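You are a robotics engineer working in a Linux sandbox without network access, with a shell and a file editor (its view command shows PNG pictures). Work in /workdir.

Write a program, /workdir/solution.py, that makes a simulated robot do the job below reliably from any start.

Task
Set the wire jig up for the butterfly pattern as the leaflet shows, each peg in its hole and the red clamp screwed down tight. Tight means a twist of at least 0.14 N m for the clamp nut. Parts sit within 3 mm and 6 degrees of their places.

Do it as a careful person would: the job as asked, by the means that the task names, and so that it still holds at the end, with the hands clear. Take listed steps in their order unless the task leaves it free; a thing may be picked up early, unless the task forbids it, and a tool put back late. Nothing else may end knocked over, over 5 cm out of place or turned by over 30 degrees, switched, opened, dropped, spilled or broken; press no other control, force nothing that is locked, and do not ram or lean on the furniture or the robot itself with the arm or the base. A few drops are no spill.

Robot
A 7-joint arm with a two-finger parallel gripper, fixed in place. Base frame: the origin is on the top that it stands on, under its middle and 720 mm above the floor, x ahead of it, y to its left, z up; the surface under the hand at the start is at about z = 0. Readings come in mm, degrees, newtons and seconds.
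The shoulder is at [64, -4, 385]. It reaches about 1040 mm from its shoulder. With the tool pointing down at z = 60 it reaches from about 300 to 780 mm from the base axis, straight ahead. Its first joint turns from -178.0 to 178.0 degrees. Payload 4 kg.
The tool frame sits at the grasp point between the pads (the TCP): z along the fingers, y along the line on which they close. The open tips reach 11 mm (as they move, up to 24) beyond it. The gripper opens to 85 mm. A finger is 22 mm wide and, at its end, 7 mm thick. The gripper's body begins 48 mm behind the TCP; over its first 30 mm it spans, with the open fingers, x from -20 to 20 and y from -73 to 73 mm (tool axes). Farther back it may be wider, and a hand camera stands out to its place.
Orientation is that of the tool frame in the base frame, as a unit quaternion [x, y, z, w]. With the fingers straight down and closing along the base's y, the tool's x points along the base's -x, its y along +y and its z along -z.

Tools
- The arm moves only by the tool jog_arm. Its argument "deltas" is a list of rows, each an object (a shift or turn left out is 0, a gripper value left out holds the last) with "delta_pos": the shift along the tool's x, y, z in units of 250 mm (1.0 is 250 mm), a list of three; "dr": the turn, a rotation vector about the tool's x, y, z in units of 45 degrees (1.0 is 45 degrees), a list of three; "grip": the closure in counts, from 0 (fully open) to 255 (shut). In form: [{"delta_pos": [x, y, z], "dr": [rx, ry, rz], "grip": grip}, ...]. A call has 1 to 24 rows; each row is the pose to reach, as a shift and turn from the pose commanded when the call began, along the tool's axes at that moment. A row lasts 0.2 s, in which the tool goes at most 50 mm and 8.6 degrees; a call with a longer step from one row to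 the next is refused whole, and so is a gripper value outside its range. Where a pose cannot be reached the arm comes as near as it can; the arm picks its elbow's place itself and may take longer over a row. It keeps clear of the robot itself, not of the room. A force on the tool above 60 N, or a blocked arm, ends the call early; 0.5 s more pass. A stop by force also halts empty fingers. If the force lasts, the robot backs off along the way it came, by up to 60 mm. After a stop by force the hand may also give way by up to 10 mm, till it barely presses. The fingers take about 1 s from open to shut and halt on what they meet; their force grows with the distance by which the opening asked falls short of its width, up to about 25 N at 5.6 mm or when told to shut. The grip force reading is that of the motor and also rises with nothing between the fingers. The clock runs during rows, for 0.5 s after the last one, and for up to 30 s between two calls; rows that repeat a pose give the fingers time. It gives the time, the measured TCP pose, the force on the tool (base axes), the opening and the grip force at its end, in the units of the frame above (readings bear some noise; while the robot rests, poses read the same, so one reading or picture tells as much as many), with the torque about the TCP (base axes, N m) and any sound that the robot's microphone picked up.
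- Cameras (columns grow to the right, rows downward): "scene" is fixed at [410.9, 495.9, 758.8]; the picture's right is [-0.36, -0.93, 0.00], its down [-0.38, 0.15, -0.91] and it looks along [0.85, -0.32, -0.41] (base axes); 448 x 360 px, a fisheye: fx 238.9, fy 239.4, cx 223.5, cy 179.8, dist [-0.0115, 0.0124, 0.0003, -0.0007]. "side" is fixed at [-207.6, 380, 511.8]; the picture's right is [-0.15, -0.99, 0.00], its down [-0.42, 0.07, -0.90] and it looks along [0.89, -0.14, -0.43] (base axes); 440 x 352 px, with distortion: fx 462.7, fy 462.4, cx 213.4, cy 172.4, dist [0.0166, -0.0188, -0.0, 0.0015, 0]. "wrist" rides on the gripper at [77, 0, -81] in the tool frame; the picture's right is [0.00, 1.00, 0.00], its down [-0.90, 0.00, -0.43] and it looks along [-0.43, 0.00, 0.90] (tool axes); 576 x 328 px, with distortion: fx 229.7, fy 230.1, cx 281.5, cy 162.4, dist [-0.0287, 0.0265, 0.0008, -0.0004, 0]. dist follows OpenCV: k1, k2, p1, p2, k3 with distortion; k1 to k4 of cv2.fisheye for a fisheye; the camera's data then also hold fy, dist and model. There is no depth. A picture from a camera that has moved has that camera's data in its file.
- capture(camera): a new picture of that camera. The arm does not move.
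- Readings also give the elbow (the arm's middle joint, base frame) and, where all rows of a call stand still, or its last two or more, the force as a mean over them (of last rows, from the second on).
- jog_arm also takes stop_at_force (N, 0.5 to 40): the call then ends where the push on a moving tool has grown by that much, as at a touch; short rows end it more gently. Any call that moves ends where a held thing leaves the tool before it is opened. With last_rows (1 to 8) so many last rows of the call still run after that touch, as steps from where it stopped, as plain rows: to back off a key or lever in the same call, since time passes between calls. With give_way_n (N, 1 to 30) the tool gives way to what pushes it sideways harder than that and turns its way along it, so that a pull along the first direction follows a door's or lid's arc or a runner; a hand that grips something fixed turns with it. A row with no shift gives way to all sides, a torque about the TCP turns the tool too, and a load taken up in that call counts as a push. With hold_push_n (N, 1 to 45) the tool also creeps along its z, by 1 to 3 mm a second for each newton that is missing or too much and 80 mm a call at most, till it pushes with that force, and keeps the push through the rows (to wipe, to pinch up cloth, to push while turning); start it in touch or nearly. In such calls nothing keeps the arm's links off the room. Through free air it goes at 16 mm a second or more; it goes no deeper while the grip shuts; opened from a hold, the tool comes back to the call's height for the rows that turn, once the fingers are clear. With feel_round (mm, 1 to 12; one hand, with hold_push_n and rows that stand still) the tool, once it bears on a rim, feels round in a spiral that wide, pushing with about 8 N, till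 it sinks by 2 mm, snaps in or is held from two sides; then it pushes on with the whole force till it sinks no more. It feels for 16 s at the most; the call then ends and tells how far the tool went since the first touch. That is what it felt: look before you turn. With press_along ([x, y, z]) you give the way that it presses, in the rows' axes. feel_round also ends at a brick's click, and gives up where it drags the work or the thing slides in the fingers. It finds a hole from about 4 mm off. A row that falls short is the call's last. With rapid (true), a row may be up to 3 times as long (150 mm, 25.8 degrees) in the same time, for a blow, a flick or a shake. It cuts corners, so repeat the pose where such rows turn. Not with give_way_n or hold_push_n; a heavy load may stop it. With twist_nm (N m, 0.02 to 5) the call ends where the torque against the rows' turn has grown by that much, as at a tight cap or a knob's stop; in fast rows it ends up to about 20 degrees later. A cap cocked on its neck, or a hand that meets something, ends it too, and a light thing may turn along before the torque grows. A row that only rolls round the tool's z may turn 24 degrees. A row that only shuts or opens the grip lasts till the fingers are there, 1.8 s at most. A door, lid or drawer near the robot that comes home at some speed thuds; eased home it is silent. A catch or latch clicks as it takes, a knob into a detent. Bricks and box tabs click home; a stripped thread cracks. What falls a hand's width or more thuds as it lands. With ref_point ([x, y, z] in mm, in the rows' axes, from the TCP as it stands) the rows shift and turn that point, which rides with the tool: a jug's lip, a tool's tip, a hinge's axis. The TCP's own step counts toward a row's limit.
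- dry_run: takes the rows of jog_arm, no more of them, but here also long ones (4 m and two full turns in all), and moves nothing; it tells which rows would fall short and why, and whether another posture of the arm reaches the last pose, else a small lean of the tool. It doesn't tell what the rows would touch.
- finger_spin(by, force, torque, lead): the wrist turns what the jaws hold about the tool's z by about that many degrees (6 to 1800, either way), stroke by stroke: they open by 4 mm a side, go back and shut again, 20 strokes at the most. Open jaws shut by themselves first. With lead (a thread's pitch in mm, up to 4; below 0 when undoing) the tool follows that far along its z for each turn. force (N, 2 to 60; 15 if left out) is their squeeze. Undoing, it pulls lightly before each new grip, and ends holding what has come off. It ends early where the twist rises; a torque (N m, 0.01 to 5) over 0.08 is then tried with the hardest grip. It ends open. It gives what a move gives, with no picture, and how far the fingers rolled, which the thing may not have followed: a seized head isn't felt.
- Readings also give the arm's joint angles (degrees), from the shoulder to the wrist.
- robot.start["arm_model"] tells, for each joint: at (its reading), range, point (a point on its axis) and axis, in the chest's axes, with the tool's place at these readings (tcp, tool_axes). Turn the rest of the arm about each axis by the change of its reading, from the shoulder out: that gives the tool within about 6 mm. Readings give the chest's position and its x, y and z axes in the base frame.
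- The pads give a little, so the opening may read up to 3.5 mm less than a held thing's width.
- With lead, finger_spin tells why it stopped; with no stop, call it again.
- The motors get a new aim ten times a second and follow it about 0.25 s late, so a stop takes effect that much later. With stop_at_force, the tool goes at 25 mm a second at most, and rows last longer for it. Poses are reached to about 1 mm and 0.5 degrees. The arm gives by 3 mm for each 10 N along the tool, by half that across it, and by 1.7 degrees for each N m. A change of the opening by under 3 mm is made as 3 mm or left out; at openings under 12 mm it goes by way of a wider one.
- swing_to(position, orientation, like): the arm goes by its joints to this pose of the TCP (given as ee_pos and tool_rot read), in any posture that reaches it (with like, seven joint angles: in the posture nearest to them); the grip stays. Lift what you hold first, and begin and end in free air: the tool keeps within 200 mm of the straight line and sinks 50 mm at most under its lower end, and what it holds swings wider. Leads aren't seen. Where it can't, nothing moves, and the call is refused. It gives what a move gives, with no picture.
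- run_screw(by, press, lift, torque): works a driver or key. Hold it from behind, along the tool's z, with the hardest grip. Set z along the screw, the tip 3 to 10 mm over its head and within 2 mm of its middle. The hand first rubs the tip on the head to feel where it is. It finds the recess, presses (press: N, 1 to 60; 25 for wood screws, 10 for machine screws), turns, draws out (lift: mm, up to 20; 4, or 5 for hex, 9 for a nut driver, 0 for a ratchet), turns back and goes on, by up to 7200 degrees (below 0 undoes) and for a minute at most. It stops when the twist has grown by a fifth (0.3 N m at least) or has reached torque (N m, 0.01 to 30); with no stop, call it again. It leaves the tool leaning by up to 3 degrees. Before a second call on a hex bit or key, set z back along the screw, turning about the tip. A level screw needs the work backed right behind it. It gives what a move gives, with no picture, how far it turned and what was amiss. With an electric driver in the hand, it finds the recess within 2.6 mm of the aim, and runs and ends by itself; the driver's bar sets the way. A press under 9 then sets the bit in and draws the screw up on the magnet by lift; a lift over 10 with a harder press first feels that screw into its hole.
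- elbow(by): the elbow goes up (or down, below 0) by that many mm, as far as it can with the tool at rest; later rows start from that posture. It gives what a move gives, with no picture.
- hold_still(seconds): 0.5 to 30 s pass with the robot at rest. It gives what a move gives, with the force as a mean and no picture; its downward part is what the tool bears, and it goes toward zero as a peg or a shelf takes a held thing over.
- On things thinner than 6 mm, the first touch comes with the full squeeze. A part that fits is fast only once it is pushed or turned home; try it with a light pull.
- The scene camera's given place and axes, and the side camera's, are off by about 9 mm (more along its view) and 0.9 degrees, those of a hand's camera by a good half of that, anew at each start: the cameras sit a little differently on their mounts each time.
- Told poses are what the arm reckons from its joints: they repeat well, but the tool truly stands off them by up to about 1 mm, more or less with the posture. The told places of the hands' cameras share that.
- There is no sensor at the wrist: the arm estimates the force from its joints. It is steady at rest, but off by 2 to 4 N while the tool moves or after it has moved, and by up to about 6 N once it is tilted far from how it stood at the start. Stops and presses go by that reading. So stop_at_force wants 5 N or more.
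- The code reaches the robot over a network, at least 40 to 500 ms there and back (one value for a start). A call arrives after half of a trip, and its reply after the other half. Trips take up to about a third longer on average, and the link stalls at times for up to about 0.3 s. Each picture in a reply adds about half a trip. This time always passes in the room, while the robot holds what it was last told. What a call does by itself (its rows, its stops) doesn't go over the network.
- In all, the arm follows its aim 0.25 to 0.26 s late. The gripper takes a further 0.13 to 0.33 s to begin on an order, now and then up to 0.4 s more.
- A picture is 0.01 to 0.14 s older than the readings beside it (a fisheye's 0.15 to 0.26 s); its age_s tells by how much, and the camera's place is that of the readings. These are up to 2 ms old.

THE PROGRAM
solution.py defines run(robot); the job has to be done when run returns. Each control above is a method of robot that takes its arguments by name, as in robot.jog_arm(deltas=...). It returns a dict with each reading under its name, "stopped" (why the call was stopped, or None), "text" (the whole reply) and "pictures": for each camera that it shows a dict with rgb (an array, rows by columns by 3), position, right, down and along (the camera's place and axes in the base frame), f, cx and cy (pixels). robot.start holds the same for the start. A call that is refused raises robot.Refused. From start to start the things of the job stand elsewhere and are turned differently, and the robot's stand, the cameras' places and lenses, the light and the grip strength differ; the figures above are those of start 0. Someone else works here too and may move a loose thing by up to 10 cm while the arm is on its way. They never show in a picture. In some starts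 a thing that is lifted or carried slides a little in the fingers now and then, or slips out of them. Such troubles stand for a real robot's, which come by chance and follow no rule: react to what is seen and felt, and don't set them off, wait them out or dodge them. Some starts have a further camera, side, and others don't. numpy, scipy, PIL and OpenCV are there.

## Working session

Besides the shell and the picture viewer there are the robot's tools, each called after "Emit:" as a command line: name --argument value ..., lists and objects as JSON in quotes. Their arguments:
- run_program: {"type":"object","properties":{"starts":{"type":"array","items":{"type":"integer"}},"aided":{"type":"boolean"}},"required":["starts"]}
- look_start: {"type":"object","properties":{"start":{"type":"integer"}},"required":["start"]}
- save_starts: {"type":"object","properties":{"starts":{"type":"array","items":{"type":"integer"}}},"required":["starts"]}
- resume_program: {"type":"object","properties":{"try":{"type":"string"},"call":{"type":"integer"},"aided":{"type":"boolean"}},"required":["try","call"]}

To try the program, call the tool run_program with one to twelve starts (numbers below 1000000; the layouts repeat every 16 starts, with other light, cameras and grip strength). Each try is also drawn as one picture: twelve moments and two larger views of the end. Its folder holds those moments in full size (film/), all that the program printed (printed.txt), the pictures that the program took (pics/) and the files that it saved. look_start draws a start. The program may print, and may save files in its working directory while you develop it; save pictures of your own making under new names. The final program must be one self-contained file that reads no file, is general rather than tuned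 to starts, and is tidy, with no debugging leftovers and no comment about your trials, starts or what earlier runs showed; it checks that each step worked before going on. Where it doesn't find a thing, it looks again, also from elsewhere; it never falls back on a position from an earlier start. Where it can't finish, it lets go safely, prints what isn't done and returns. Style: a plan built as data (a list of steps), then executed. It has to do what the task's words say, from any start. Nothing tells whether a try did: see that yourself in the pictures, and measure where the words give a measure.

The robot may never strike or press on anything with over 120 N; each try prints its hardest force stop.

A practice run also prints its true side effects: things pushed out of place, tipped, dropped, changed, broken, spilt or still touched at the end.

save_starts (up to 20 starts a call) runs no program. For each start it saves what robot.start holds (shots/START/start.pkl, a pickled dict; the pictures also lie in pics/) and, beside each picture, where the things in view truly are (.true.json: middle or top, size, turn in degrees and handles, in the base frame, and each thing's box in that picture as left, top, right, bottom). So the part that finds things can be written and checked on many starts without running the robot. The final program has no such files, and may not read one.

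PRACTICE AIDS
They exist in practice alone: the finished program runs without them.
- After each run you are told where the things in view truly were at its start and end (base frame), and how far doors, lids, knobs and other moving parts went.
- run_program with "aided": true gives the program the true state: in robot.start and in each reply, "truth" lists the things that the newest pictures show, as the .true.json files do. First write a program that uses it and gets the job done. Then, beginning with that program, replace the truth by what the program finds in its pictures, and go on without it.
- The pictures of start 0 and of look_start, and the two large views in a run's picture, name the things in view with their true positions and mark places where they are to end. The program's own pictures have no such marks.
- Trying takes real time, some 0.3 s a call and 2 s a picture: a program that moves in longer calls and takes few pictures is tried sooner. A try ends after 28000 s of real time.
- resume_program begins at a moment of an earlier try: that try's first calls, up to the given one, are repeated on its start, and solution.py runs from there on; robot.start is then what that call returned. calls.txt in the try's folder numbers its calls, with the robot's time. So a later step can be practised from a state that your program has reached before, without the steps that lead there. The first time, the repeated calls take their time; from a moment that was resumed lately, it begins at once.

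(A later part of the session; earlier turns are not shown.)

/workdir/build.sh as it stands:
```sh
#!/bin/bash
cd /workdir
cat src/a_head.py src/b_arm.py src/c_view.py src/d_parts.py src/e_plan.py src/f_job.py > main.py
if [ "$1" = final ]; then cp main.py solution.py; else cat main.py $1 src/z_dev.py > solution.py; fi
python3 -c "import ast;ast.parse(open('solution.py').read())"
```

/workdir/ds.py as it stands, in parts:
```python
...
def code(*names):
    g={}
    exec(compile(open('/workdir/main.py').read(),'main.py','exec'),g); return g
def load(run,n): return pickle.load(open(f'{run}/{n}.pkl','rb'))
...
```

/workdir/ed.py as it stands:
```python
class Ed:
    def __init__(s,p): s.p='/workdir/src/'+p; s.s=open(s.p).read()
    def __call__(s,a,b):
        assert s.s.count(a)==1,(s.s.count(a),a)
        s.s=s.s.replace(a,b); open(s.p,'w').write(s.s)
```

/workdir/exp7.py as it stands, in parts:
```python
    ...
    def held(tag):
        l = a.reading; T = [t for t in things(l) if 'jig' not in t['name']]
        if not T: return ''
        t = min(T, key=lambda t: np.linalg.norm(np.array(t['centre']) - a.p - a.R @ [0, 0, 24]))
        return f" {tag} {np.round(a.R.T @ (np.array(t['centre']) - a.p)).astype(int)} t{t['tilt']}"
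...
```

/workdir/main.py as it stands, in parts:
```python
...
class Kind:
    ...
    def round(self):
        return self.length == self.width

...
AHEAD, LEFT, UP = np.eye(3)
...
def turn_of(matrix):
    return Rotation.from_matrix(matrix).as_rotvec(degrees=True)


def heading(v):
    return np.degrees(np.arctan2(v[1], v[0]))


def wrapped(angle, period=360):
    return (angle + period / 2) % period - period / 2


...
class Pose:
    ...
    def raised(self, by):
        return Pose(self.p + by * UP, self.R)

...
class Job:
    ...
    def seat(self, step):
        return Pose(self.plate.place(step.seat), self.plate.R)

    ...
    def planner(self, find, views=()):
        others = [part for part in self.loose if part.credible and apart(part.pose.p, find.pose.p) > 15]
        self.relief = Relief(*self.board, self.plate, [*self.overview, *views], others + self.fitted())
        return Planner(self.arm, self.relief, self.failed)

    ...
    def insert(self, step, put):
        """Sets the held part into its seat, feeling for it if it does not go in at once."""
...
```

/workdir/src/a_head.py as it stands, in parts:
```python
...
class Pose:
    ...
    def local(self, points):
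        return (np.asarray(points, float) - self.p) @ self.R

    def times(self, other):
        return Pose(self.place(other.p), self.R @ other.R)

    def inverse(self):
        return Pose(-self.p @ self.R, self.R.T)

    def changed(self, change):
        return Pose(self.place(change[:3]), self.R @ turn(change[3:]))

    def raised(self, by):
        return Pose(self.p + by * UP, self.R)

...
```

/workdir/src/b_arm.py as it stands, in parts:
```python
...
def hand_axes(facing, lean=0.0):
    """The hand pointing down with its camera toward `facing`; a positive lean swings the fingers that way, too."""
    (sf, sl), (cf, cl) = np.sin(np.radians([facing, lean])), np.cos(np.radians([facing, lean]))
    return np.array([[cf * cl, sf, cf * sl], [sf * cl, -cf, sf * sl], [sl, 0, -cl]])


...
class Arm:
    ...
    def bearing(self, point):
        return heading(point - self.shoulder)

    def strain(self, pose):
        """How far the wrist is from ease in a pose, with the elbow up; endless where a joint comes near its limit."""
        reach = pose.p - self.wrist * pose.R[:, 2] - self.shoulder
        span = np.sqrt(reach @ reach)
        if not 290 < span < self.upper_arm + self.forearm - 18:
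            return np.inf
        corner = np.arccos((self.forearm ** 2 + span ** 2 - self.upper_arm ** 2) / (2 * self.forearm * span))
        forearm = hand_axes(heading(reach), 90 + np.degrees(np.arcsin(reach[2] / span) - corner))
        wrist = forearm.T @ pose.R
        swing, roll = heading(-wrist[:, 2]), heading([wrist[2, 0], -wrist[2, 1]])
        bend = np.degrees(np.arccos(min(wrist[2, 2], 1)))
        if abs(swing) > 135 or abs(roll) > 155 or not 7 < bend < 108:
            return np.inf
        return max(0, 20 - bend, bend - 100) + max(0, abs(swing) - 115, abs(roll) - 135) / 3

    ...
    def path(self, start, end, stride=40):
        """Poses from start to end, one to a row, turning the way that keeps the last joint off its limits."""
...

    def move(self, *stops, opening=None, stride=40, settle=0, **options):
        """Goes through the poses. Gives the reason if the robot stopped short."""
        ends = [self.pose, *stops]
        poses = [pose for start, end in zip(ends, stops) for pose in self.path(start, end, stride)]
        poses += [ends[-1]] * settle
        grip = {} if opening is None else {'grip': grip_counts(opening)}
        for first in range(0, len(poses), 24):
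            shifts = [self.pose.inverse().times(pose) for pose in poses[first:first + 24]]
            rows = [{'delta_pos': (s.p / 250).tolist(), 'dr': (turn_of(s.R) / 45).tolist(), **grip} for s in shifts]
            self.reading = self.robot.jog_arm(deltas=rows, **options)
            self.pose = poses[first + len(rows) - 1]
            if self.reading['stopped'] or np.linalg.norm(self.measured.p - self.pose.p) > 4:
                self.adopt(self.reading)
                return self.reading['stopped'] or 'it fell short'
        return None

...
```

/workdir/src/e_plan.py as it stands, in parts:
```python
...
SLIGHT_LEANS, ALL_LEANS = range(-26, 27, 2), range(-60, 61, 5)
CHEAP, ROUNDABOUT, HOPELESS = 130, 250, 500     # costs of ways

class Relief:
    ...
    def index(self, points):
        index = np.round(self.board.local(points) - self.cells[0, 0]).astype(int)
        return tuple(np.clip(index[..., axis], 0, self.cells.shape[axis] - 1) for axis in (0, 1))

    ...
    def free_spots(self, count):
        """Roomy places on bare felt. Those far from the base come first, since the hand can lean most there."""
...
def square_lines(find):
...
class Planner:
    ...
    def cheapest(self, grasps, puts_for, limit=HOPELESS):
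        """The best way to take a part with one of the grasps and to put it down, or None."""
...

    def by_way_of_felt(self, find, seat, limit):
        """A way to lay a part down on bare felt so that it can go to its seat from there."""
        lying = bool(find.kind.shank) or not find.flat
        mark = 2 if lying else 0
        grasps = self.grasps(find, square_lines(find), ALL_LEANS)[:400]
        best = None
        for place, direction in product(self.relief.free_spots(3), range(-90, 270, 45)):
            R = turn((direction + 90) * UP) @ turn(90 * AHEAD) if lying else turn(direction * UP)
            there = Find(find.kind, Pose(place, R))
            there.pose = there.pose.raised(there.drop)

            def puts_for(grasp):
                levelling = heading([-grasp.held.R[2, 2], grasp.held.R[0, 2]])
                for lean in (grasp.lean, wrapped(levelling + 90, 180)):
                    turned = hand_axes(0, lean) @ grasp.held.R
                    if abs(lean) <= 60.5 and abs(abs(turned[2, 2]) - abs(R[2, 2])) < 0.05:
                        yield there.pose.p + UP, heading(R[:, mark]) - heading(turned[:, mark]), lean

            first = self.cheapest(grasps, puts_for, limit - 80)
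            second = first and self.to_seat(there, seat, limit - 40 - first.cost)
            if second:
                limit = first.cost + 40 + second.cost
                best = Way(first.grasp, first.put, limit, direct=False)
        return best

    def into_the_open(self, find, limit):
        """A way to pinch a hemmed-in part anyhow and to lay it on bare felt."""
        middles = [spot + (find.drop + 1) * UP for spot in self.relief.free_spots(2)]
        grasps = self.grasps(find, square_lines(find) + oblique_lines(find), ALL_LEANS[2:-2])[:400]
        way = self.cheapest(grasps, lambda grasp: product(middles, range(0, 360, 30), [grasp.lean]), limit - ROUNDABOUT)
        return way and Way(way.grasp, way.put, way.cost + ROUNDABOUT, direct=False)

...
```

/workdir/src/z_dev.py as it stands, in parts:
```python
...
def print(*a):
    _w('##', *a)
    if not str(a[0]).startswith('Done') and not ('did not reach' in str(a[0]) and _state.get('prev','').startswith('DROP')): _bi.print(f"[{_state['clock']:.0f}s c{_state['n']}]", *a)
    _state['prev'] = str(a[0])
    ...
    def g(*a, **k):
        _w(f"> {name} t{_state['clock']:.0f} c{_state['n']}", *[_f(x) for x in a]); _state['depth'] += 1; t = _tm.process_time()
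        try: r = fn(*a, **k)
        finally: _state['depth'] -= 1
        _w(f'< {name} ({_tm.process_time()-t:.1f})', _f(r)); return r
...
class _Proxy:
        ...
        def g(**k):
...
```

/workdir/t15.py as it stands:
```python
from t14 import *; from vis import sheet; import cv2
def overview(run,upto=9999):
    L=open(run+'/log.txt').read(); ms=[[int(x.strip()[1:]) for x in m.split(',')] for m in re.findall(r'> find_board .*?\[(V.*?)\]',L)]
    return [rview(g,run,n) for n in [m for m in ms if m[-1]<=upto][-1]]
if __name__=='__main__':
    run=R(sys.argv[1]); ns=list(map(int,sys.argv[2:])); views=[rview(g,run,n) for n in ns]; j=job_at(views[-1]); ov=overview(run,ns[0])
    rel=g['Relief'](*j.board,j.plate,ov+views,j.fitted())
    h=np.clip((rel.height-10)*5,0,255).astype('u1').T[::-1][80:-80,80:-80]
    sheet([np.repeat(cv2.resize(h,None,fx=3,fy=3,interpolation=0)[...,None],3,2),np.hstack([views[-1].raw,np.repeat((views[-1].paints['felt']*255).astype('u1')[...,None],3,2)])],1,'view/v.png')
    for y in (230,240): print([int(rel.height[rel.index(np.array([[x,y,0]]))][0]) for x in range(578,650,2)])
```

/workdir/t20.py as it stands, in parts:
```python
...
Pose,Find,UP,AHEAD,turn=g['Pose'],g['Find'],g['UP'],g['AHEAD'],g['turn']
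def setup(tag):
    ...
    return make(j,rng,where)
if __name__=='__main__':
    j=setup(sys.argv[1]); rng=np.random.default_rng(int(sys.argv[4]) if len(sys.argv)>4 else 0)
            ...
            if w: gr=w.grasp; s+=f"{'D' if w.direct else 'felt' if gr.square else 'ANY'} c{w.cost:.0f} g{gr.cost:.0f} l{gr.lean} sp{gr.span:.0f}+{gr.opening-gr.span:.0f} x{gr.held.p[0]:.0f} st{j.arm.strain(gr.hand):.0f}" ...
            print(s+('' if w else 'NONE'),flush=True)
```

```bash
cd /workdir && sed -i 's|abs(roll) - 135) / 3|abs(roll) - 135) / 2|' src/b_arm.py && ./build.sh && python3 - <<'E'
s=open('t20.py').read()
s=s.replace("if __name__=='__main__':","""def wrist(arm,pose):
    reach=pose.p-arm.wrist*pose.R[:,2]-arm.shoulder; span=np.linalg.norm(reach)
    corner=np.arccos(np.clip((arm.forearm**2+span**2-arm.upper_arm**2)/(2*arm.forearm*span),-1,1))
    w=g['hand_axes'](g['heading'](reach),90+np.degrees(np.arcsin(reach[2]/span)-corner)).T@pose.R
    return g['heading'](-w[:,2]),g['heading']([w[2,0],-w[2,1]]),np.degrees(np.arccos(w[2,2])),span
def paths(j,f,w,step):
    arm=j.arm; arm.reading={**arm.reading,'joint angles':[0]*7}
    def lookpose(p,tw): Rr=g['hand_axes'](arm.bearing(p)+tw,-5); return Pose(p-Rr@[0,0,100],Rr)
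    st=[lookpose(f.pose.p,0),w.grasp.hand.raised(45),w.put.raised(45),lookpose(w.put.p,60 if w.direct else -75)]; out=''
    for n,(a,b) in enumerate(zip(st,st[1:])):
        x=np.array([wrist(arm,p) for p in [a]+arm.path(a,b,10)]); x[:,:2]=np.unwrap(x[:,:2],period=360,axis=0)
        if abs(x[:,0]).max()>150 or abs(x[:,1]).max()>165 or x[:,2].min()<6 or x[:,2].max()>112 or x[:,3].max()>728 or x[:,3].min()<260: out+=f" PATH{n} sw{abs(x[:,0]).max():.0f} ro{abs(x[:,1]).max():.0f} b{x[:,2].min():.0f} sp{x[:,3].max():.0f}"
    return out
if __name__=='__main__':""")
s=s.replace("print(s+('' if w else 'NONE'),flush=True)","""s+=paths(j,f,w,step) if w else 'NONE'
            if not w or 'PATH' in s or 'ANY' in s or w.grasp.cost>110 or w.cost>220 or t>12: print(s,flush=True)""")
open('t20.py','w').write(s)
E
(timeout 570 python3 t20.py 020_start17 wall,plate,rack,felt,table 28 1 > /tmp/a.txt 2>&1 & timeout 570 python3 t20.py 020_start16 wall,plate,rack,felt,table 28 2 > /tmp/b.txt 2>&1; wait); cat /tmp/a.txt; echo; cat /tmp/b.txt
```

```text
wall small p [106, 2] ax[0.0, 0.0, -1.0] 4s felt c277 g27 l0 sp12+14 x-8 st0 to[255, -112]
wall medium  [109, -3] ax[0.0, 0.0, -1.0] 4s felt c265 g14 l0 sp18+14 x-6 st0 to[255, -112]
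wall medium  [141, 17] ax[0.0, 0.0, -1.0] 4s felt c265 g15 l0 sp18+14 x6 st0 to[255, -112]
wall small p [-138, -16] ax[-0.9, 0.4, 0.0] 2s felt c233 g45 l-10 sp12+14 x-11 st1 to[123, 109]
wall small p [-136, 45] ax[0.6, -0.8, 0.0] 3s felt c259 g113 l-10 sp12+5 x-13 st5 to[255, -112]
wall medium  [-140, -7] ax[0.0, -1.0, 0.0] 3s felt c221 g59 l-15 sp32+14 x-7 st0 to[123, 109]
wall small p [106, 26] ax[0.0, 0.0, -1.0] 4s felt c277 g27 l0 sp12+14 x-8 st0 to[255, -112]
plate medium  [21, -60] ax[0.0, 0.0, -1.0] 3s felt c251 g0 l0 sp18+14 x0 st0 to[255, -112]
plate medium  [-62, 12] ax[0.0, -1.0, 0.0] 0s D c98 g47 l-30 sp18+14 x-2 st0 PATH1 sw122 ro207 b31 sp355 PATH2 sw131 ro309 b11 sp449
plate small p [60, 9] ax[0.0, 1.0, 0.0] 1s ANY c287 g36 l0 sp28+14 x-6 st0 to[255, -112]
plate large p [-11, 1] ax[-0.9, 0.4, 0.0] 0s D c98 g59 l-55 sp28+14 x-1 st0 PATH1 sw320 ro221 b4 sp535
rack small p [237, -15] ax[0.0, 0.0, -1.0] 3s felt c251 g0 l0 sp12+14 x0 st0 to[255, -112]
rack small p [-238, -40] ax[-0.3, 0.9, 0.0] 0s D c104 g55 l-30 sp12+14 x-0 st0 PATH1 sw104 ro209 b32 sp307 PATH2 sw109 ro409 b21 sp396
rack small p [220, 87] ax[-0.1, 1.0, 0.0] 3s felt c142 g16 l0 sp12+14 x0 st0 to[255, -112] PATH0 sw0 ro106 b69 sp728
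rack small p [216, 27] ax[0.0, 0.0, -1.0] 3s felt c251 g0 l0 sp12+14 x0 st0 to[255, -112]
rack clamp [-178, 78] ax[0.0, -1.0, 0.0] 1s D c152 g134 l60 sp48+14 x-2 st5 PATH0 sw106 ro210 b17 sp384 PATH1 sw102 ro327 b18 sp588
rack medium  [-203, 29] ax[0.0, 0.0, -1.0] 2s felt c266 g12 l-10 sp18+14 x0 st1 to[131, -103]
rack small p [-161, -26] ax[0.5, -0.9, 0.0] 0s D c106 g57 l-30 sp12+14 x-0 st0 PATH1 sw256 ro151 b17 sp338 PATH2 sw109 ro409 b21 sp396
felt medium  [92, 110] ax[0.0, 0.0, -1.0] 4s felt c258 g7 l0 sp18+14 x0 st0 to[255, -112]
felt medium  [-275, -12] ax[-0.1, 1.0, 0.0] 1s D c169 g99 l-30 sp18+5 x-2 st0 PATH0 sw22 ro10 b13 sp345
felt small p [132, -48] ax[0.6, -0.8, 0.0] 2s D c165 g116 l-30 sp12+5 x-0 st0 PATH1 sw256 ro154 b1 sp661 PATH2 sw109 ro409 b21 sp396
felt large p [150, -75] ax[0.0, 0.0, -1.0] 4s felt c261 g10 l0 sp28+14 x0 st0 to[255, -112]
felt small p [258, -34] ax[0.0, 0.0, -1.0] 3s felt c276 g26 l0 sp12+14 x-8 st0 to[255, -112] PATH0 sw0 ro10 b71 sp731
felt small p [11, 109] ax[0.0, 0.0, -1.0] 5s felt c267 g17 l0 sp12+14 x-4 st0 to[255, -112]
felt medium  [274, 99] ax[0.0, 0.0, -1.0] 2s felt c256 g4 l5 sp18+14 x-0 st0 to[255, -112] PATH0 sw1 ro6 b72 sp782
felt small p [259, 6] ax[0.0, 0.0, -1.0] 3s felt c269 g18 l0 sp12+14 x-8 st0 to[255, -112] PATH0 sw0 ro14 b74 sp741
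felt small p [-102, 125] ax[0.0, 0.0, -1.0] 4s felt c253 g2 l0 sp12+14 x0 st0 to[255, -112]
felt small p [114, -86] ax[1.0, -0.1, 0.0] 0s D c103 g46 l-30 sp12+14 x-0 st0 PATH1 sw123 ro204 b15 sp707 PATH2 sw113 ro410 b21 sp431
table small p [139, 243] ax[0.0, 0.0, -1.0] 4s felt c251 g1 l0 sp12+14 x0 st0 to[255, -112] PATH0 sw0 ro6 b67 sp728
table medium  [202, 256] ax[0.1, -1.0, 0.0] 0s D c73 g55 l45 sp18+14 x-1 st0 PATH0 sw55 ro110 b58 sp788
table small p [-137, 251] ax[0.0, 0.0, -1.0] 5s felt c251 g1 l0 sp12+14 x0 st0 to[255, -112]
table small p [-75, 211] ax[1.0, 0.1, 0.0] 0s D c99 g50 l-30 sp12+14 x-0 st0 PATH1 sw105 ro209 b25 sp645 PATH2 sw109 ro409 b21 sp396
table small p [-241, 213] ax[-0.9, 0.5, 0.0] 0s D c114 g57 l-30 sp12+14 x-0 st0 PATH1 sw109 ro204 b43 sp464 PATH2 sw113 ro410 b21 sp431
table large p [-190, 171] ax[0.0, 0.0, -1.0] 5s felt c259 g7 l-5 sp28+14 x0 st0 to[255, -112]
table small p [174, 216] ax[0.0, 1.0, 0.0] 3s felt c143 g18 l0 sp12+14 x0 st0 to[255, -112] PATH0 sw0 ro121 b71 sp742
table large p [241, 223] ax[0.0, 0.0, -1.0] 3s felt c261 g7 l10 sp28+14 x-0 st0 to[255, -112] PATH0 sw0 ro0 b62 sp803
table small p [189, 173] ax[0.2, -1.0, 0.0] 3s felt c142 g11 l0 sp12+14 x0 st0 to[255, -112] PATH0 sw0 ro75 b68 sp733
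table clamp n [202, 184] ax[0.0, 0.0, 1.0] 1s D c0 g0 l0 sp22+14 x0 st0 PATH0 sw0 ro1 b74 sp750
table small p [284, 251] ax[-0.6, -0.8, 0.0] 0s D c73 g59 l50 sp12+14 x-4 st0 PATH0 sw103 ro128 b23 sp854
table clamp n [297, 179] ax[0.0, 0.0, 1.0] 0s D c35 g21 l16 sp22+14 x-2 st0 PATH0 sw2 ro6 b55 sp833

wall large p [115, -20] ax[0.1, -1.0, 0.0] 3s felt c163 g46 l-5 sp32+14 x-2 st0 to[255, -110] PATH2 sw5 ro136 b72 sp746
wall medium  [-114, -13] ax[0.6, -0.8, 0.0] 4s ANY c290 g38 l-5 sp31+14 x2 st0 to[131, -103]
wall small p [-111, -35] ax[0.6, -0.8, 0.0] 1s ANY c292 g39 l-5 sp29+14 x6 st0 to[131, -103]
wall small p [-106, 40] ax[0.0, 0.0, -1.0] 3s felt c284 g32 l-5 sp12+14 x8 st0 to[131, -103]
wall small p [-139, 90] ax[-0.5, -0.8, 0.0] 2s ANY c294 g42 l-5 sp30+14 x-6 st0 to[131, -103]
wall large p [136, 92] ax[0.0, 0.0, -1.0] 4s felt c258 g7 l0 sp28+14 x2 st0 to[131, -103]
wall clamp [-118, -24] ax[0.0, 0.0, 1.0] 1s ANY c295 g43 l-5 sp51+14 x0 st0 to[149, -96]
wall small p [112, 88] ax[-0.8, 0.6, 0.0] 2s felt c225 g86 l5 sp12+5 x-12 st0 to[131, -103]
wall medium  [137, 59] ax[-0.5, -0.9, 0.0] 3s ANY c286 g35 l0 sp32+14 x4 st0 to[131, -103]
plate small p [88, -63] ax[-0.9, -0.5, 0.0] 2s felt c132 g7 l5 sp12+14 x-0 st0 to[255, -110] PATH2 sw5 ro73 b72 sp743
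plate small p [-59, 10] ax[0.0, 0.0, -1.0] 3s felt c254 g3 l0 sp12+14 x0 st0 to[131, -103]
plate small p [-38, -56] ax[0.0, -1.0, 0.0] 2s felt c143 g17 l5 sp12+14 x4 st0 to[255, -110] PATH2 sw5 ro73 b71 sp740
plate small p [-29, 13] ax[-1.0, 0.3, 0.0] 2s felt c142 g10 l5 sp12+14 x-0 st0 to[255, -110] PATH2 sw5 ro73 b72 sp743
plate small p [-23, -3] ax[0.1, -1.0, 0.0] 2s felt c193 g46 l-5 sp32+14 x0 st0 to[255, -110] PATH2 sw5 ro136 b72 sp747
plate small p [-85, 21] ax[0.0, 0.0, -1.0] 3s felt c252 g1 l0 sp12+14 x0 st0 to[131, -103]
plate clamp [45, 34] ax[0.0, 0.0, 1.0] 0s D c150 g138 l-10 sp48+9 x-9 st0
plate clamp n [24, -24] ax[0.0, -1.0, 0.0] 3s felt c223 g118 l0 sp12+5 x0 st0 to[237, -97]
rack small p [196, 94] ax[0.7, -0.7, 0.0] 2s felt c147 g10 l0 sp12+14 x0 st0 to[131, -103] PATH0 sw0 ro67 b78 sp754
rack large p [-193, 72] ax[0.0, 1.0, 0.0] 3s felt c130 g15 l-5 sp28+14 x0 st1 to[255, -110] PATH2 sw5 ro128 b72 sp743
rack medium  [202, 57] ax[0.0, 1.0, 0.0] 3s felt c140 g14 l0 sp18+14 x-6 st0 to[131, -103] PATH0 sw0 ro70 b76 sp748
rack medium  [-186, 71] ax[-0.5, 0.9, 0.0] 3s felt c144 g29 l10 sp18+14 x-6 st1 to[255, -110] PATH2 sw9 ro73 b64 sp746
rack large p [197, 13] ax[0.0, 1.0, 0.0] 4s felt c130 g19 l5 sp28+14 x0 st0 to[255, -110] PATH0 sw5 ro109 b74 sp732 PATH2 sw5 ro73 b72 sp743
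rack medium  [242, -25] ax[-0.9, 0.4, 0.0] 0s D c63 g34 l30 sp18+14 x2 st0 PATH0 sw41 ro73 b29 sp767
rack large p [232, 70] ax[0.1, 1.0, 0.0] 3s felt c139 g21 l15 sp28+14 x-0 st0 to[131, -103] PATH0 sw15 ro78 b72 sp781
rack small p [239, 87] ax[0.0, 1.0, 0.0] 2s felt c177 g51 l10 sp32+14 x-3 st0 to[255, -110] PATH0 sw4 ro20 b63 sp793 PATH2 sw8 ro73 b62 sp747
rack medium  [224, 18] ax[1.0, 0.0, 0.0] 3s felt c170 g55 l0 sp32+14 x0 st0 to[131, -103] PATH0 sw0 ro102 b77 sp758
rack medium  [-243, 67] ax[0.0, 0.0, -1.0] 3s felt c268 g14 l-10 sp18+14 x0 st0 to[131, -103]
rack clamp [-223, 73] ax[0.0, 1.0, 0.0] 1s D c149 g131 l60 sp48+14 x-2 st4 PATH0 sw108 ro212 b16 sp384 PATH1 sw103 ro322 b19 sp624
rack small p [214, 55] ax[-0.8, -0.6, 0.0] 0s D c77 g57 l40 sp12+14 x-2 st1 PATH0 sw100 ro124 b18 sp759
rack large p [237, 9] ax[0.0, 1.0, 0.0] 3s felt c138 g29 l-15 sp28+14 x6 st0 to[131, -103] PATH0 sw15 ro93 b76 sp769
rack small p [201, 38] ax[0.0, 0.0, -1.0] 2s felt c251 g0 l0 sp12+14 x0 st0 to[131, -103] PATH0 sw0 ro1 b73 sp742
felt large p [-56, -113] ax[0.0, 0.0, -1.0] 4s felt c257 g4 l-5 sp28+14 x0 st0 to[131, -103]
felt medium  [-193, -61] ax[-0.1, 1.0, 0.0] 2s felt c160 g27 l-20 sp18+14 x5 st0 to[255, -110] PATH2 sw21 ro112 b51 sp743
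felt small p [38, -115] ax[0.0, 0.0, -1.0] 4s felt c252 g1 l0 sp12+14 x0 st0 to[131, -103]
felt large p [135, -49] ax[0.0, 0.0, -1.0] 4s felt c252 g1 l0 sp28+14 x0 st0 to[131, -103]
felt clamp [231, -82] ax[0.0, 0.0, 1.0] 0s D c4 g0 l0 sp18+14 x0 st0 PATH0 sw0 ro1 b74 sp746
felt large p [-153, -72] ax[0.0, 0.0, -1.0] 3s felt c272 g18 l-10 sp28+14 x-2 st0 to[131, -103]
felt small p [75, 118] ax[-0.1, -1.0, 0.0] 2s felt c137 g12 l5 sp12+14 x-0 st0 to[255, -110] PATH2 sw5 ro73 b72 sp743
felt medium  [271, 85] ax[0.0, -1.0, 0.0] 2s felt c211 g53 l15 sp32+14 x-0 st0 to[131, -103] PATH0 sw6 ro22 b58 sp821
felt small p [-67, -114] ax[0.8, -0.7, 0.0] 2s felt c154 g11 l-5 sp12+14 x0 st0 to[255, -110] PATH2 sw5 ro128 b72 sp743
table medium  [-196, 186] ax[0.0, 0.0, -1.0] 4s felt c255 g4 l0 sp18+14 x0 st1 to[131, -103]
table clamp n [245, 247] ax[0.0, 0.0, 1.0] 0s D c37 g25 l20 sp22+14 x-6 stinf PATH0 sw0 ro1 b54 sp862
table medium  [-240, 171] ax[-0.9, 0.3, 0.0] 0s D c114 g55 l-30 sp18+9 x-2 st0 PATH1 sw315 ro214 b4 sp631
table small p [300, 219] ax[0.7, -0.7, 0.0] 2s felt c278 g69 l35 sp32+14 x-6 st0 to[123, 109] PATH0 sw27 ro45 b32 sp897
table small p [238, 254] ax[0.1, -1.0, 0.0] 2s felt c223 g89 l-35 sp32+14 x6 st0 to[131, -103] PATH0 sw37 ro121 b29 sp859
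table small p [246, 178] ax[0.0, -1.0, 0.0] 2s felt c226 g89 l-20 sp32+14 x4 st3 to[131, -103] PATH0 sw13 ro141 b52 sp830
table clamp n [132, 207] ax[-0.7, 0.7, 0.0] 0s D c63 g34 l30 sp22+14 x1 st0 PATH0 sw33 ro104 b66 sp744
table small p [294, 243] ax[0.0, 1.0, 0.0] 1s felt c241 g88 l60 sp32+14 x-6 st0 to[131, -103] PATH0 sw101 ro129 b32 sp903
table medium  [124, 252] ax[-0.8, -0.7, 0.0] 2s felt c119 g4 l5 sp18+14 x-0 st0 to[255, -110] PATH0 sw1 ro7 b63 sp761 PATH2 sw5 ro73 b72 sp743
table small p [305, 257] ax[0.0, 0.0, -1.0] 2s felt c293 g28 l35 sp12+14 x-3 st0 to[255, -110] PATH0 sw3 ro5 b29 sp919 PATH2 sw58 ro93 b28 sp736
table small p [294, 175] ax[0.0, -1.0, 0.0] 2s felt c312 g105 l35 sp32+9 x-9 st0 to[123, 109] PATH0 sw33 ro55 b33 sp873
table large p [87, 258] ax[0.1, 1.0, 0.0] 3s felt c129 g7 l0 sp28+14 x0 st0 to[131, -103] PATH0 sw0 ro45 b69 sp735
table small p [159, 251] ax[0.0, -1.0, 0.0] 0s D c85 g60 l40 sp12+14 x-2 st0 PATH0 sw49 ro104 b55 sp790
table large p [181, 248] ax[0.5, -0.9, 0.0] 3s felt c191 g47 l10 sp32+14 x-0 st0 to[131, -103] PATH0 sw0 ro3 b64 sp807
table medium  [222, 178] ax[-0.9, 0.4, 0.0] 0s D c67 g37 l30 sp18+14 x2 st0 PATH0 sw35 ro81 b50 sp809
```

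```bash
cd /workdir && python3 - <<'E'
from ed import Ed
e=Ed('b_arm.py')
s=e.s; a=s.index("    def strain"); b=s.index("    def move")
e(s[a:b],'''    def forearm_axes(self, wrist):
        """The forearm's axes with the wrist at a point and the elbow up."""
        reach = wrist - self.shoulder
        span = np.linalg.norm(reach)
        corner = np.arccos(min(1, (self.forearm ** 2 + span ** 2 - self.upper_arm ** 2) / (2 * self.forearm * span)))
        return hand_axes(heading(reach), 90 + np.degrees(np.arcsin(reach[2] / span) - corner))

    def stance(self, pose):
        """A pose as the wrist's place and its joints' angles: swing, bend and roll."""
        wrist = pose.p - self.wrist * pose.R[:, 2]
        R = self.forearm_axes(wrist).T @ pose.R
        return np.array([*wrist, heading(-R[:, 2]), np.degrees(np.arccos(min(R[2, 2], 1))), heading(R[2])])

    def axes_in(self, stance):
        swing, bend, roll = stance[3:]
        return self.forearm_axes(stance[:3]) @ turn(swing * UP) @ turn(-bend * LEFT) @ turn(-roll * UP)

    def strain(self, pose):
        """How far the wrist is from ease in a pose; endless where a joint comes near its limit."""
        *wrist, swing, bend, roll = self.stance(pose)
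        reached = 290 < np.linalg.norm(wrist - self.shoulder) < self.upper_arm + self.forearm - 18
        if not reached or abs(swing) > 135 or abs(roll) > 155 or not 7 < bend < 108:
            return np.inf
        return max(0, 20 - bend, bend - 100) + max(0, abs(swing) - 115, abs(roll) - 135) / 2

    def path(self, start, end, stride=40):
        """Poses from start to end along a straight line, one to a row. In a wide turn the wrist's joints go evenly."""
        a, b = self.stance(start), self.stance(end)
        roll = self.reading['joint angles'][6]
        if abs(roll) > 120 and abs(a[5] - roll) > 180:
            a[5] += np.copysign(360, roll)
        shortest = turn_of(start.R.T @ end.R)
        count = max(1, int(np.ceil(np.linalg.norm(end.p - start.p) / stride)))
        while True:
            if np.linalg.norm(shortest) < 20:
                axes = start.R @ turn(np.linspace(0 * shortest, shortest, count + 1))
            else:
                axes = [self.axes_in(stance) for stance in np.linspace(a, b, count + 1)]
            widest = max(np.linalg.norm(turn_of(u.T @ v)) for u, v in zip(axes, axes[1:]))
            if widest < 8:
                return list(map(Pose, np.linspace(start.p, end.p, count + 1), axes))[1:]
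            count = int(count * widest / 8) + 1

''')
e=Ed('e_plan.py')
s=e.s; a=s.index("    def by_way_of_felt"); b=s.index("            first = self.cheapest(grasps, puts_for, limit - 80)")
e(s[a:b],'''    def by_way_of_felt(self, find, seat, limit):
        """A way to lay a part down on bare felt so that it can go to its seat from there."""
        lying = bool(find.kind.shank) or not find.flat
        mark = 2 if lying else 0

        def layings(grasp):
            """The leans at which the held part can be laid down, each with the heading that the part then has."""
            for lean in (grasp.lean, wrapped(heading([-grasp.held.R[2, 2], grasp.held.R[0, 2]]) + 90, 180)):
                turned = hand_axes(0, lean) @ grasp.held.R
                if abs(lean) <= 60.5 and abs(abs(turned[2, 2]) - (not lying)) < 0.05:
                    yield lean, heading(turned[:, mark])

        grasps = [grasp for grasp in self.grasps(find, square_lines(find), ALL_LEANS) if any(layings(grasp))][:600]
        best = None
        for place, direction in product(self.relief.free_spots(3), range(-90, 270, 45)):
            R = turn((direction + 90) * UP) @ turn(90 * AHEAD) if lying else turn(direction * UP)
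            there = Find(find.kind, Pose(place, R))
            there.pose = there.pose.raised(there.drop)

            def puts_for(grasp):
                return ((there.pose.p + UP, direction - by, lean) for lean, by in layings(grasp))

''')
s=open('t20.py').read()
s=s.replace("""def lookpose(p,tw): Rr=g['hand_axes'](arm.bearing(p)+tw,-5); return Pose(p-Rr@[0,0,100],Rr)""","""def lookpose(p,tw):
        for le in (-5,-15,5,15,30,-30):
            Rr=g['hand_axes'](arm.bearing(p)+tw,le); q=Pose(p-Rr@[0,0,100],Rr)
            if not arm.strain(q): return q
        return lookpose(p,0) if tw else q""").replace("x[:,3].max()>728 or ","x[:,3].max()>max(728,x[0,3],x[-1,3]) or ").replace("w.cost>220 or t>12","w.cost>250 or t>15")
open('t20.py','w').write(s)
E
./build.sh; python3 - <<'E'
from ds import *
g=code()
for st in range(0,12):
    class Rb: start=pickle.load(open(f'shots/{st}/start.pkl','rb'))
    a=g['Arm'](Rb); s=a.stance(a.pose); print(s[3:].round(),Rb.start['joint angles'],np.abs(a.axes_in(s)-a.pose.R).max().round(6))
E
(timeout 500 python3 t20.py 020_start17 wall,plate,rack,felt,table 20 1 > /tmp/a.txt 2>&1 & timeout 500 python3 t20.py 020_start16 wall,plate,rack,felt,table 20 2 > /tmp/b.txt 2>&1; wait); cat /tmp/a.txt; echo; cat /tmp/b.txt
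```

```text
[  0.  69. 128.] [46.3, 30.5, -8.4, 80.9, 4.5, 68.7, 124.8] 0.0
[  -0.   71. -169.] [17.8, 31.3, 48.2, 83.5, -23.6, 75.7, -147.9] 0.0
[  -0.   61. -166.] [12.8, 39.2, 45.6, 86.5, -29.4, 66.9, -141.9] 0.0
[ -0.  75. 146.] [21.7, 28.1, -19.7, 77.4, 9.4, 76.1, 138.5] 0.0
[ -0.  64. 151.] [0.5, 22.7, -39.2, 96.9, 15.4, 65.9, 136.1] 0.0
[   0.   67. -178.] [40.1, 48.7, 83.2, 87.3, -48.5, 86.7, -136.6] 0.0
[  -0.   59. -172.] [26.5, 32.1, 53.1, 96.9, -27.8, 65.3, -145.3] 0.0
[  0.  70. 155.] [-1.1, 25.9, -39.6, 87.4, 17.0, 72.6, 139.4] 0.0
[   0.   65. -150.] [-12.9, 4.9, 18.5, 110.3, -1.7, 65.2, -147.9] 0.0
[ -0.  62. 166.] [-18.2, 43.9, -57.7, 84.9, 38.1, 72.2, 135.9] 0.0
[ -0.  66. 117.] [59.5, 16.1, -4.2, 97.9, 1.3, 66.0, 115.9] 0.0
[  -0.   62. -151.] [-12.1, 5.7, 18.6, 112.1, -2.0, 62.5, -148.4] 0.0
wall small p [106, 2] ax[0.0, 0.0, -1.0] 4s felt c277 g27 l0 sp12+14 x-8 st0 to[255, -112]
wall medium  [109, -3] ax[0.0, 0.0, -1.0] 5s felt c265 g14 l0 sp18+14 x-6 st0 to[255, -112]
wall medium  [141, 17] ax[0.0, 0.0, -1.0] 5s felt c265 g15 l0 sp18+14 x6 st0 to[255, -112]
wall small p [-136, 45] ax[0.6, -0.8, 0.0] 3s felt c259 g113 l-10 sp12+5 x-13 st5 to[255, -112]
plate medium  [-11, -32] ax[0.0, 0.0, -1.0] 5s felt c251 g0 l0 sp18+14 x0 st0 to[255, -112]
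plate clamp [8, 57] ax[0.0, 0.0, 1.0] 1s ANY c314 g62 l5 sp51+14 x7 st0 to[238, -97]
plate small p [-68, 48] ax[-0.1, 1.0, 0.0] 2s D c160 g118 l-60 sp12+5 x4 st0
plate small p [-89, 63] ax[-0.1, -1.0, 0.0] 0s D c112 g63 l-30 sp12+14 x-0 st0 PATH1 sw104 ro163 b29 sp676
plate small p [48, -55] ax[0.0, 0.0, -1.0] 4s felt c285 g33 l-5 sp12+14 x-8 st0 to[255, -112]
rack small p [160, 21] ax[0.0, 0.0, -1.0] 5s felt c251 g0 l0 sp12+14 x0 st0 to[255, -112]
main.py:221: RuntimeWarning: invalid value encountered in arccos
  corner = np.arccos(min(1, (self.forearm ** 2 + span ** 2 - self.upper_arm ** 2) / (2 * self.forearm * span)))
rack small p [-210, 0] ax[0.0, 0.0, -1.0] 3s felt c267 g12 l-15 sp12+14 x1 st0 to[131, -103]
rack small p [175, 11] ax[0.0, 0.0, -1.0] 5s felt c251 g0 l0 sp12+14 x0 st0 to[255, -112]
felt large p [-269, -62] ax[0.0, 0.0, -1.0] 4s felt c276 g18 l-25 sp28+14 x1 st0 to[131, -103]
felt medium  [92, 110] ax[0.0, 0.0, -1.0] 6s felt c258 g7 l0 sp18+14 x0 st0 to[255, -112]
felt small p [132, -48] ax[0.6, -0.8, 0.0] 2s D c165 g116 l-30 sp12+5 x-0 st0 PATH1 sw104 ro156 b61 sp746
table large p [-73, 253] ax[-0.9, 0.4, 0.0] 1s D c75 g49 l35 sp28+14 x3 st3 PATH1 sw53 ro137 b46 sp753
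table large p [-134, 197] ax[0.0, 0.0, -1.0] 6s felt c251 g1 l0 sp28+14 x0 st0 to[255, -112]
table small p [306, 202] ax[0.0, 0.0, -1.0] 4s felt c272 g15 l20 sp12+14 x-1 st0 to[255, -112]
table small p [223, 224] ax[1.0, -0.2, 0.0] 3s felt c163 g15 l10 sp12+14 x-5 st0 to[255, -112] PATH1 sw7 ro135 b65 sp744
table medium  [322, 222] ax[0.3, 1.0, 0.0] 3s felt c208 g86 l55 sp32+14 x-3 st0 to[131, -103] PATH1 sw76 ro113 b46 sp733
table small p [272, 216] ax[0.0, 0.0, -1.0] 3s felt c266 g11 l15 sp12+14 x-1 st0 to[255, -112]

wall medium  [-114, -13] ax[0.6, -0.8, 0.0] 4s ANY c290 g38 l-5 sp31+14 x2 st0 to[131, -103]
wall small p [-111, -35] ax[0.6, -0.8, 0.0] 1s ANY c292 g39 l-5 sp29+14 x6 st0 to[131, -103]
wall small p [-106, 40] ax[0.0, 0.0, -1.0] 4s felt c284 g32 l-5 sp12+14 x8 st0 to[131, -103]
wall small p [-139, 90] ax[-0.5, -0.8, 0.0] 3s ANY c294 g42 l-5 sp30+14 x-6 st0 to[131, -103]
wall large p [136, 92] ax[0.0, 0.0, -1.0] 5s felt c258 g7 l0 sp28+14 x2 st0 to[131, -103]
plate small p [63, 87] ax[0.4, -0.9, 0.0] 0s D c122 g94 l40 sp12+9 x-2 st0 PATH1 sw44 ro130 b70 sp747
plate large p [-59, 10] ax[0.0, 0.0, -1.0] 5s felt c252 g1 l0 sp28+14 x0 st0 to[131, -103]
plate medium  [30, 82] ax[0.5, 0.9, 0.0] 0s D c93 g35 l-30 sp18+14 x-2 st0 PATH1 sw45 ro146 b88 sp754
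rack small p [227, 58] ax[-0.1, -1.0, 0.0] 0s D c80 g69 l60 sp12+14 x-5 st0 PATH0 sw63 ro120 b70 sp757
rack medium  [212, -38] ax[-0.1, -1.0, 0.0] 0s D c71 g40 l30 sp18+14 x2 st0 PATH1 sw47 ro104 b65 sp801
rack medium  [237, 23] ax[-0.1, 1.0, 0.0] 2s ANY c292 g40 l5 sp31+14 x-0 st0 to[255, -110]
felt small p [279, -130] ax[-1.0, -0.3, 0.0] 0s ANY c299 g45 l10 sp30+14 x3 st0 to[255, -110]
felt medium  [272, -107] ax[0.0, 0.0, -1.0] 3s felt c261 g8 l10 sp18+14 x-0 st0 to[255, -110]
felt medium  [-56, -113] ax[0.0, 0.0, -1.0] 5s felt c257 g4 l-5 sp18+14 x0 st0 to[131, -103]
table medium  [296, 221] ax[0.0, -1.0, 0.0] 3s felt c203 g72 l40 sp32+14 x-3 st0 to[255, -110] PATH1 sw44 ro136 b34 sp737
table clamp [135, 256] ax[0.0, 1.0, 0.0] 2s D c192 g101 l40 sp48+14 x2 st0 PATH1 sw52 ro108 b51 sp761
table small p [208, 219] ax[0.0, 1.0, 0.0] 2s felt c192 g57 l15 sp32+14 x-7 st0 to[255, -110] PATH2 sw31 ro99 b54 sp728
table small p [244, 256] ax[0.0, -1.0, 0.0] 1s felt c279 g70 l35 sp32+14 x-6 st0 to[123, 109]
table small p [-60, 208] ax[0.0, 0.0, -1.0] 6s felt c251 g1 l0 sp12+14 x0 st0 to[131, -103]
```

```bash
cd /workdir && python3 - <<'E'
from ed import Ed
e=Ed('b_arm.py')
e('''        corner = np.arccos(min(1, (self.forearm ** 2 + span ** 2 - self.upper_arm ** 2) / (2 * self.forearm * span)))
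        return hand_axes(heading(reach), 90 + np.degrees(np.arcsin(reach[2] / span) - corner))
''','''        cosine = (self.forearm ** 2 + span ** 2 - self.upper_arm ** 2) / (2 * self.forearm * span)
        return hand_axes(heading(reach), 90 + np.degrees(np.arcsin(reach[2] / span) - np.arccos(max(-1, min(cosine, 1)))))
''')
e('''    def axes_in(self, stance):
        swing, bend, roll = stance[3:]
        return self.forearm_axes(stance[:3]) @ turn(swing * UP) @ turn(-bend * LEFT) @ turn(-roll * UP)
''','''    def pose_in(self, stance):
        wrist, (swing, bend, roll) = stance[:3], stance[3:]
        R = self.forearm_axes(wrist) @ turn(swing * UP) @ turn(-bend * LEFT) @ turn(-roll * UP)
        return Pose(wrist + self.wrist * R[:, 2], R)
''')
s=e.s; a=s.index("    def path"); b=s.index("    def move")
e(s[a:b],'''    def path(self, start, end, stride=40):
        """Poses from start to end, one to a row: straight, or in a wide turn with the wrist's joints going evenly."""
        a, b = self.stance(start), self.stance(end)
        roll = self.reading['joint angles'][6]
        if abs(roll) > 120 and abs(a[5] - roll) > 180:
            a[5] += np.copysign(360, roll)
        change = start.offset_to(end)
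        count = 1
        while True:
            poses = [start.changed(share * change) if np.linalg.norm(change[3:]) < 20 else self.pose_in(a + share * (b - a))
                     for share in np.linspace(0, 1, count + 1)]
            steps = np.reshape([u.offset_to(v) for u, v in zip(poses, poses[1:])], (-1, 2, 3))
            longest = np.max(np.linalg.norm(steps, axis=2) / [stride, 8])
            if longest < 1:
                return poses[1:]
            count = int(count * longest) + 1

''')
e('''            shifts = [self.pose.inverse().times(pose) for pose in poses[first:first + 24]]
            rows = [{'delta_pos': (s.p / 250).tolist(), 'dr': (turn_of(s.R) / 45).tolist(), **grip} for s in shifts]
''','''            offsets = [self.pose.offset_to(pose) for pose in poses[first:first + 24]]
            rows = [{'delta_pos': (o[:3] / 250).tolist(), 'dr': (o[3:] / 45).tolist(), **grip} for o in offsets]
''')
e=Ed('a_head.py')
e('''    def raised(self, by):''','''    def offset_to(self, other):
        """The change, a shift and a turn in this frame, that leads to another."""
        return np.r_[self.local(other.p), turn_of(self.R.T @ other.R)]

    def raised(self, by):''')
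e=Ed('e_plan.py')
e("return ((there.pose.p + UP, direction - by, lean)","return ((there.pose.p + DROP * UP, direction - by, lean)")
e("spot + (find.drop + 1) * UP","spot + (find.drop + DROP) * UP")
e("CHEAP, ROUNDABOUT,","DROP = 7.0                                      # from so high at most a part may be let onto the felt\nCHEAP, ROUNDABOUT,")
E
./build.sh
(timeout 550 python3 t20.py 020_start17 wall,plate,rack,felt,table 18 1 > /tmp/a.txt 2>&1 & timeout 550 python3 t20.py 020_start16 wall,plate,rack,felt,table 18 2 > /tmp/b.txt 2>&1; wait); cat /tmp/a.txt; echo; cat /tmp/b.txt
```

```text
wall small p [106, 2] ax[0.0, 0.0, -1.0] 4s felt c277 g27 l0 sp12+14 x-8 st0 to[255, -112]
wall medium  [109, -3] ax[0.0, 0.0, -1.0] 5s felt c257 g54 l-30 sp18+14 x-5 stinf to[123, 109]
wall medium  [141, 17] ax[0.0, 0.0, -1.0] 5s felt c265 g15 l0 sp18+14 x6 st0 to[255, -112]
wall small p [-136, 45] ax[0.6, -0.8, 0.0] 3s felt c259 g113 l-10 sp12+5 x-13 st5 to[255, -112]
plate small p [43, -7] ax[-0.8, -0.5, 0.0] 3s felt c275 g137 l-10 sp32+5 x-9 st0 to[131, -103]
plate medium  [-11, -32] ax[0.0, 0.0, -1.0] 5s felt c251 g0 l0 sp18+14 x0 st0 to[255, -112]
plate clamp [8, 57] ax[0.0, 0.0, 1.0] 1s ANY c314 g62 l5 sp51+14 x7 st0 to[238, -97]
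plate small p [-68, 48] ax[-0.1, 1.0, 0.0] 2s D c160 g118 l-60 sp12+5 x4 st0
felt small p [123, 15] ax[0.0, 0.0, -1.0] 5s felt c251 g0 l0 sp12+14 x0 st0 to[255, -112]
felt small p [-81, -82] ax[-0.8, 0.7, 0.0] 1s ANY c312 g58 l-10 sp30+14 x9 st2 to[131, -103]
table clamp n [289, 255] ax[0.0, 0.0, 1.0] 0s D c40 g25 l20 sp22+14 x-6 stinf PATH0 sw0 ro0 b54 sp1030
table large p [-259, 182] ax[0.0, 0.0, -1.0] 5s felt c252 g56 l-40 sp28+14 x-1 st0 to[123, 109]
table medium  [-44, 249] ax[0.0, 0.0, -1.0] 7s felt c251 g0 l0 sp18+14 x0 st0 to[255, -112]

wall medium  [-114, -13] ax[0.6, -0.8, 0.0] 4s ANY c290 g38 l-5 sp31+14 x2 st0 to[131, -103]
wall small p [-111, -35] ax[0.6, -0.8, 0.0] 1s ANY c292 g39 l-5 sp29+14 x6 st0 to[131, -103]
wall small p [-106, 40] ax[0.0, 0.0, -1.0] 4s felt c284 g32 l-5 sp12+14 x8 st0 to[131, -103]
wall small p [-139, 90] ax[-0.5, -0.8, 0.0] 2s ANY c294 g42 l-5 sp30+14 x-6 st0 to[131, -103]
plate large p [91, 32] ax[0.0, 0.0, -1.0] 5s felt c251 g1 l0 sp28+14 x0 st0 to[131, -103]
plate small p [-59, 10] ax[0.0, 0.0, -1.0] 4s felt c254 g3 l0 sp12+14 x0 st0 to[131, -103]
rack large p [204, 9] ax[0.0, 0.0, -1.0] 4s felt c253 g2 l0 sp28+14 x0 st0 to[131, -103]
felt small p [46, -85] ax[0.9, -0.5, 0.0] 1s ANY c296 g45 l0 sp31+14 x6 st0 to[131, -103]
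felt large p [-127, -12] ax[0.0, 0.0, -1.0] 4s felt c257 g5 l-5 sp28+14 x0 st0 to[131, -103]
felt small p [116, 58] ax[0.0, 0.0, -1.0] 4s felt c254 g3 l0 sp12+14 x0 st0 to[131, -103]
felt small p [23, -114] ax[0.0, 0.0, -1.0] 6s felt c252 g1 l0 sp12+14 x0 st0 to[131, -103]
table medium  [242, 173] ax[0.0, 0.0, -1.0] 3s felt c283 g27 l20 sp18+14 x-3 st0 to[255, -110]
```

```bash
cd /workdir && cat > /tmp/q.py <<'E'
import sys; sys.path.insert(0,'/workdir')
from t20 import *
j=setup('020_start17'); step=g['PLAN'][2]; k=step.kind; j.done=g['PLAN'][:2]; j.loose=[f for f in j.racks if not f.kind.shank]
f=Find(k,Pose(j.plate.place([131,-103,-6]),turn(180*AHEAD))); pl=j.planner(f)
P=g['Planner']; ch=P.cheapest
def c(self,grasps,puts_for,limit=500):
    r=ch(self,grasps,puts_for,limit)
    if len(grasps)==600: 
        if not hasattr(c,'x'): c.x=1; from collections import Counter; print(Counter(x.lean for x in grasps),grasps[-1].cost)
        print('first',next(puts_for(grasps[0]))[0].round(),r and (round(r.cost),r.grasp.lean),end=' ')
    else: print('second',r and round(r.cost))
    return r
P.cheapest=c
print(pl.by_way_of_felt(f,j.seat(step),500))
E
python3 /tmp/q.py
```

```text
Counter({-30: 152, -35: 111, 30: 96, -40: 75, 35: 57, -45: 41, 40: 31, 45: 14, 50: 10, -50: 9, 55: 4}) 73.50736598415669
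first [615.  57.  40.] (75, 40) second None
first [615.  57.  40.] (92, 50) second None
first [615.  57.  40.] None first [615.  57.  40.] None first [615.  57.  40.] None first [615.  57.  40.] None first [615.  57.  40.] None first [615.  57.  40.] None first [739.  48.  40.] None first [739.  48.  40.] (63, -45) second None
first [739.  48.  40.] None first [739.  48.  40.] None first [739.  48.  40.] None first [739.  48.  40.] None first [739.  48.  40.] None first [739.  48.  40.] None first [607. 269.  40.] None first [607. 269.  40.] (77, -45) second 317
first [607. 269.  40.] (111, 55) second None
first [607. 269.  40.] None first [607. 269.  40.] (122, 35) second 86
first [607. 269.  40.] (116, -50) second 92
first [607. 269.  40.] None first [607. 269.  40.] None Way(grasp=Grasp(hand=<Pose object at 0x7ff3b212bfb0>, held=<Pose object at 0x7ff3b2140350>, lean=-50, span=18, opening=32, square=True, cost=np.float64(67.42414556029169)), put=<Pose object at 0x7ff3b2147b90>, cost=np.float64(247.89212422285107), direct=False)
```

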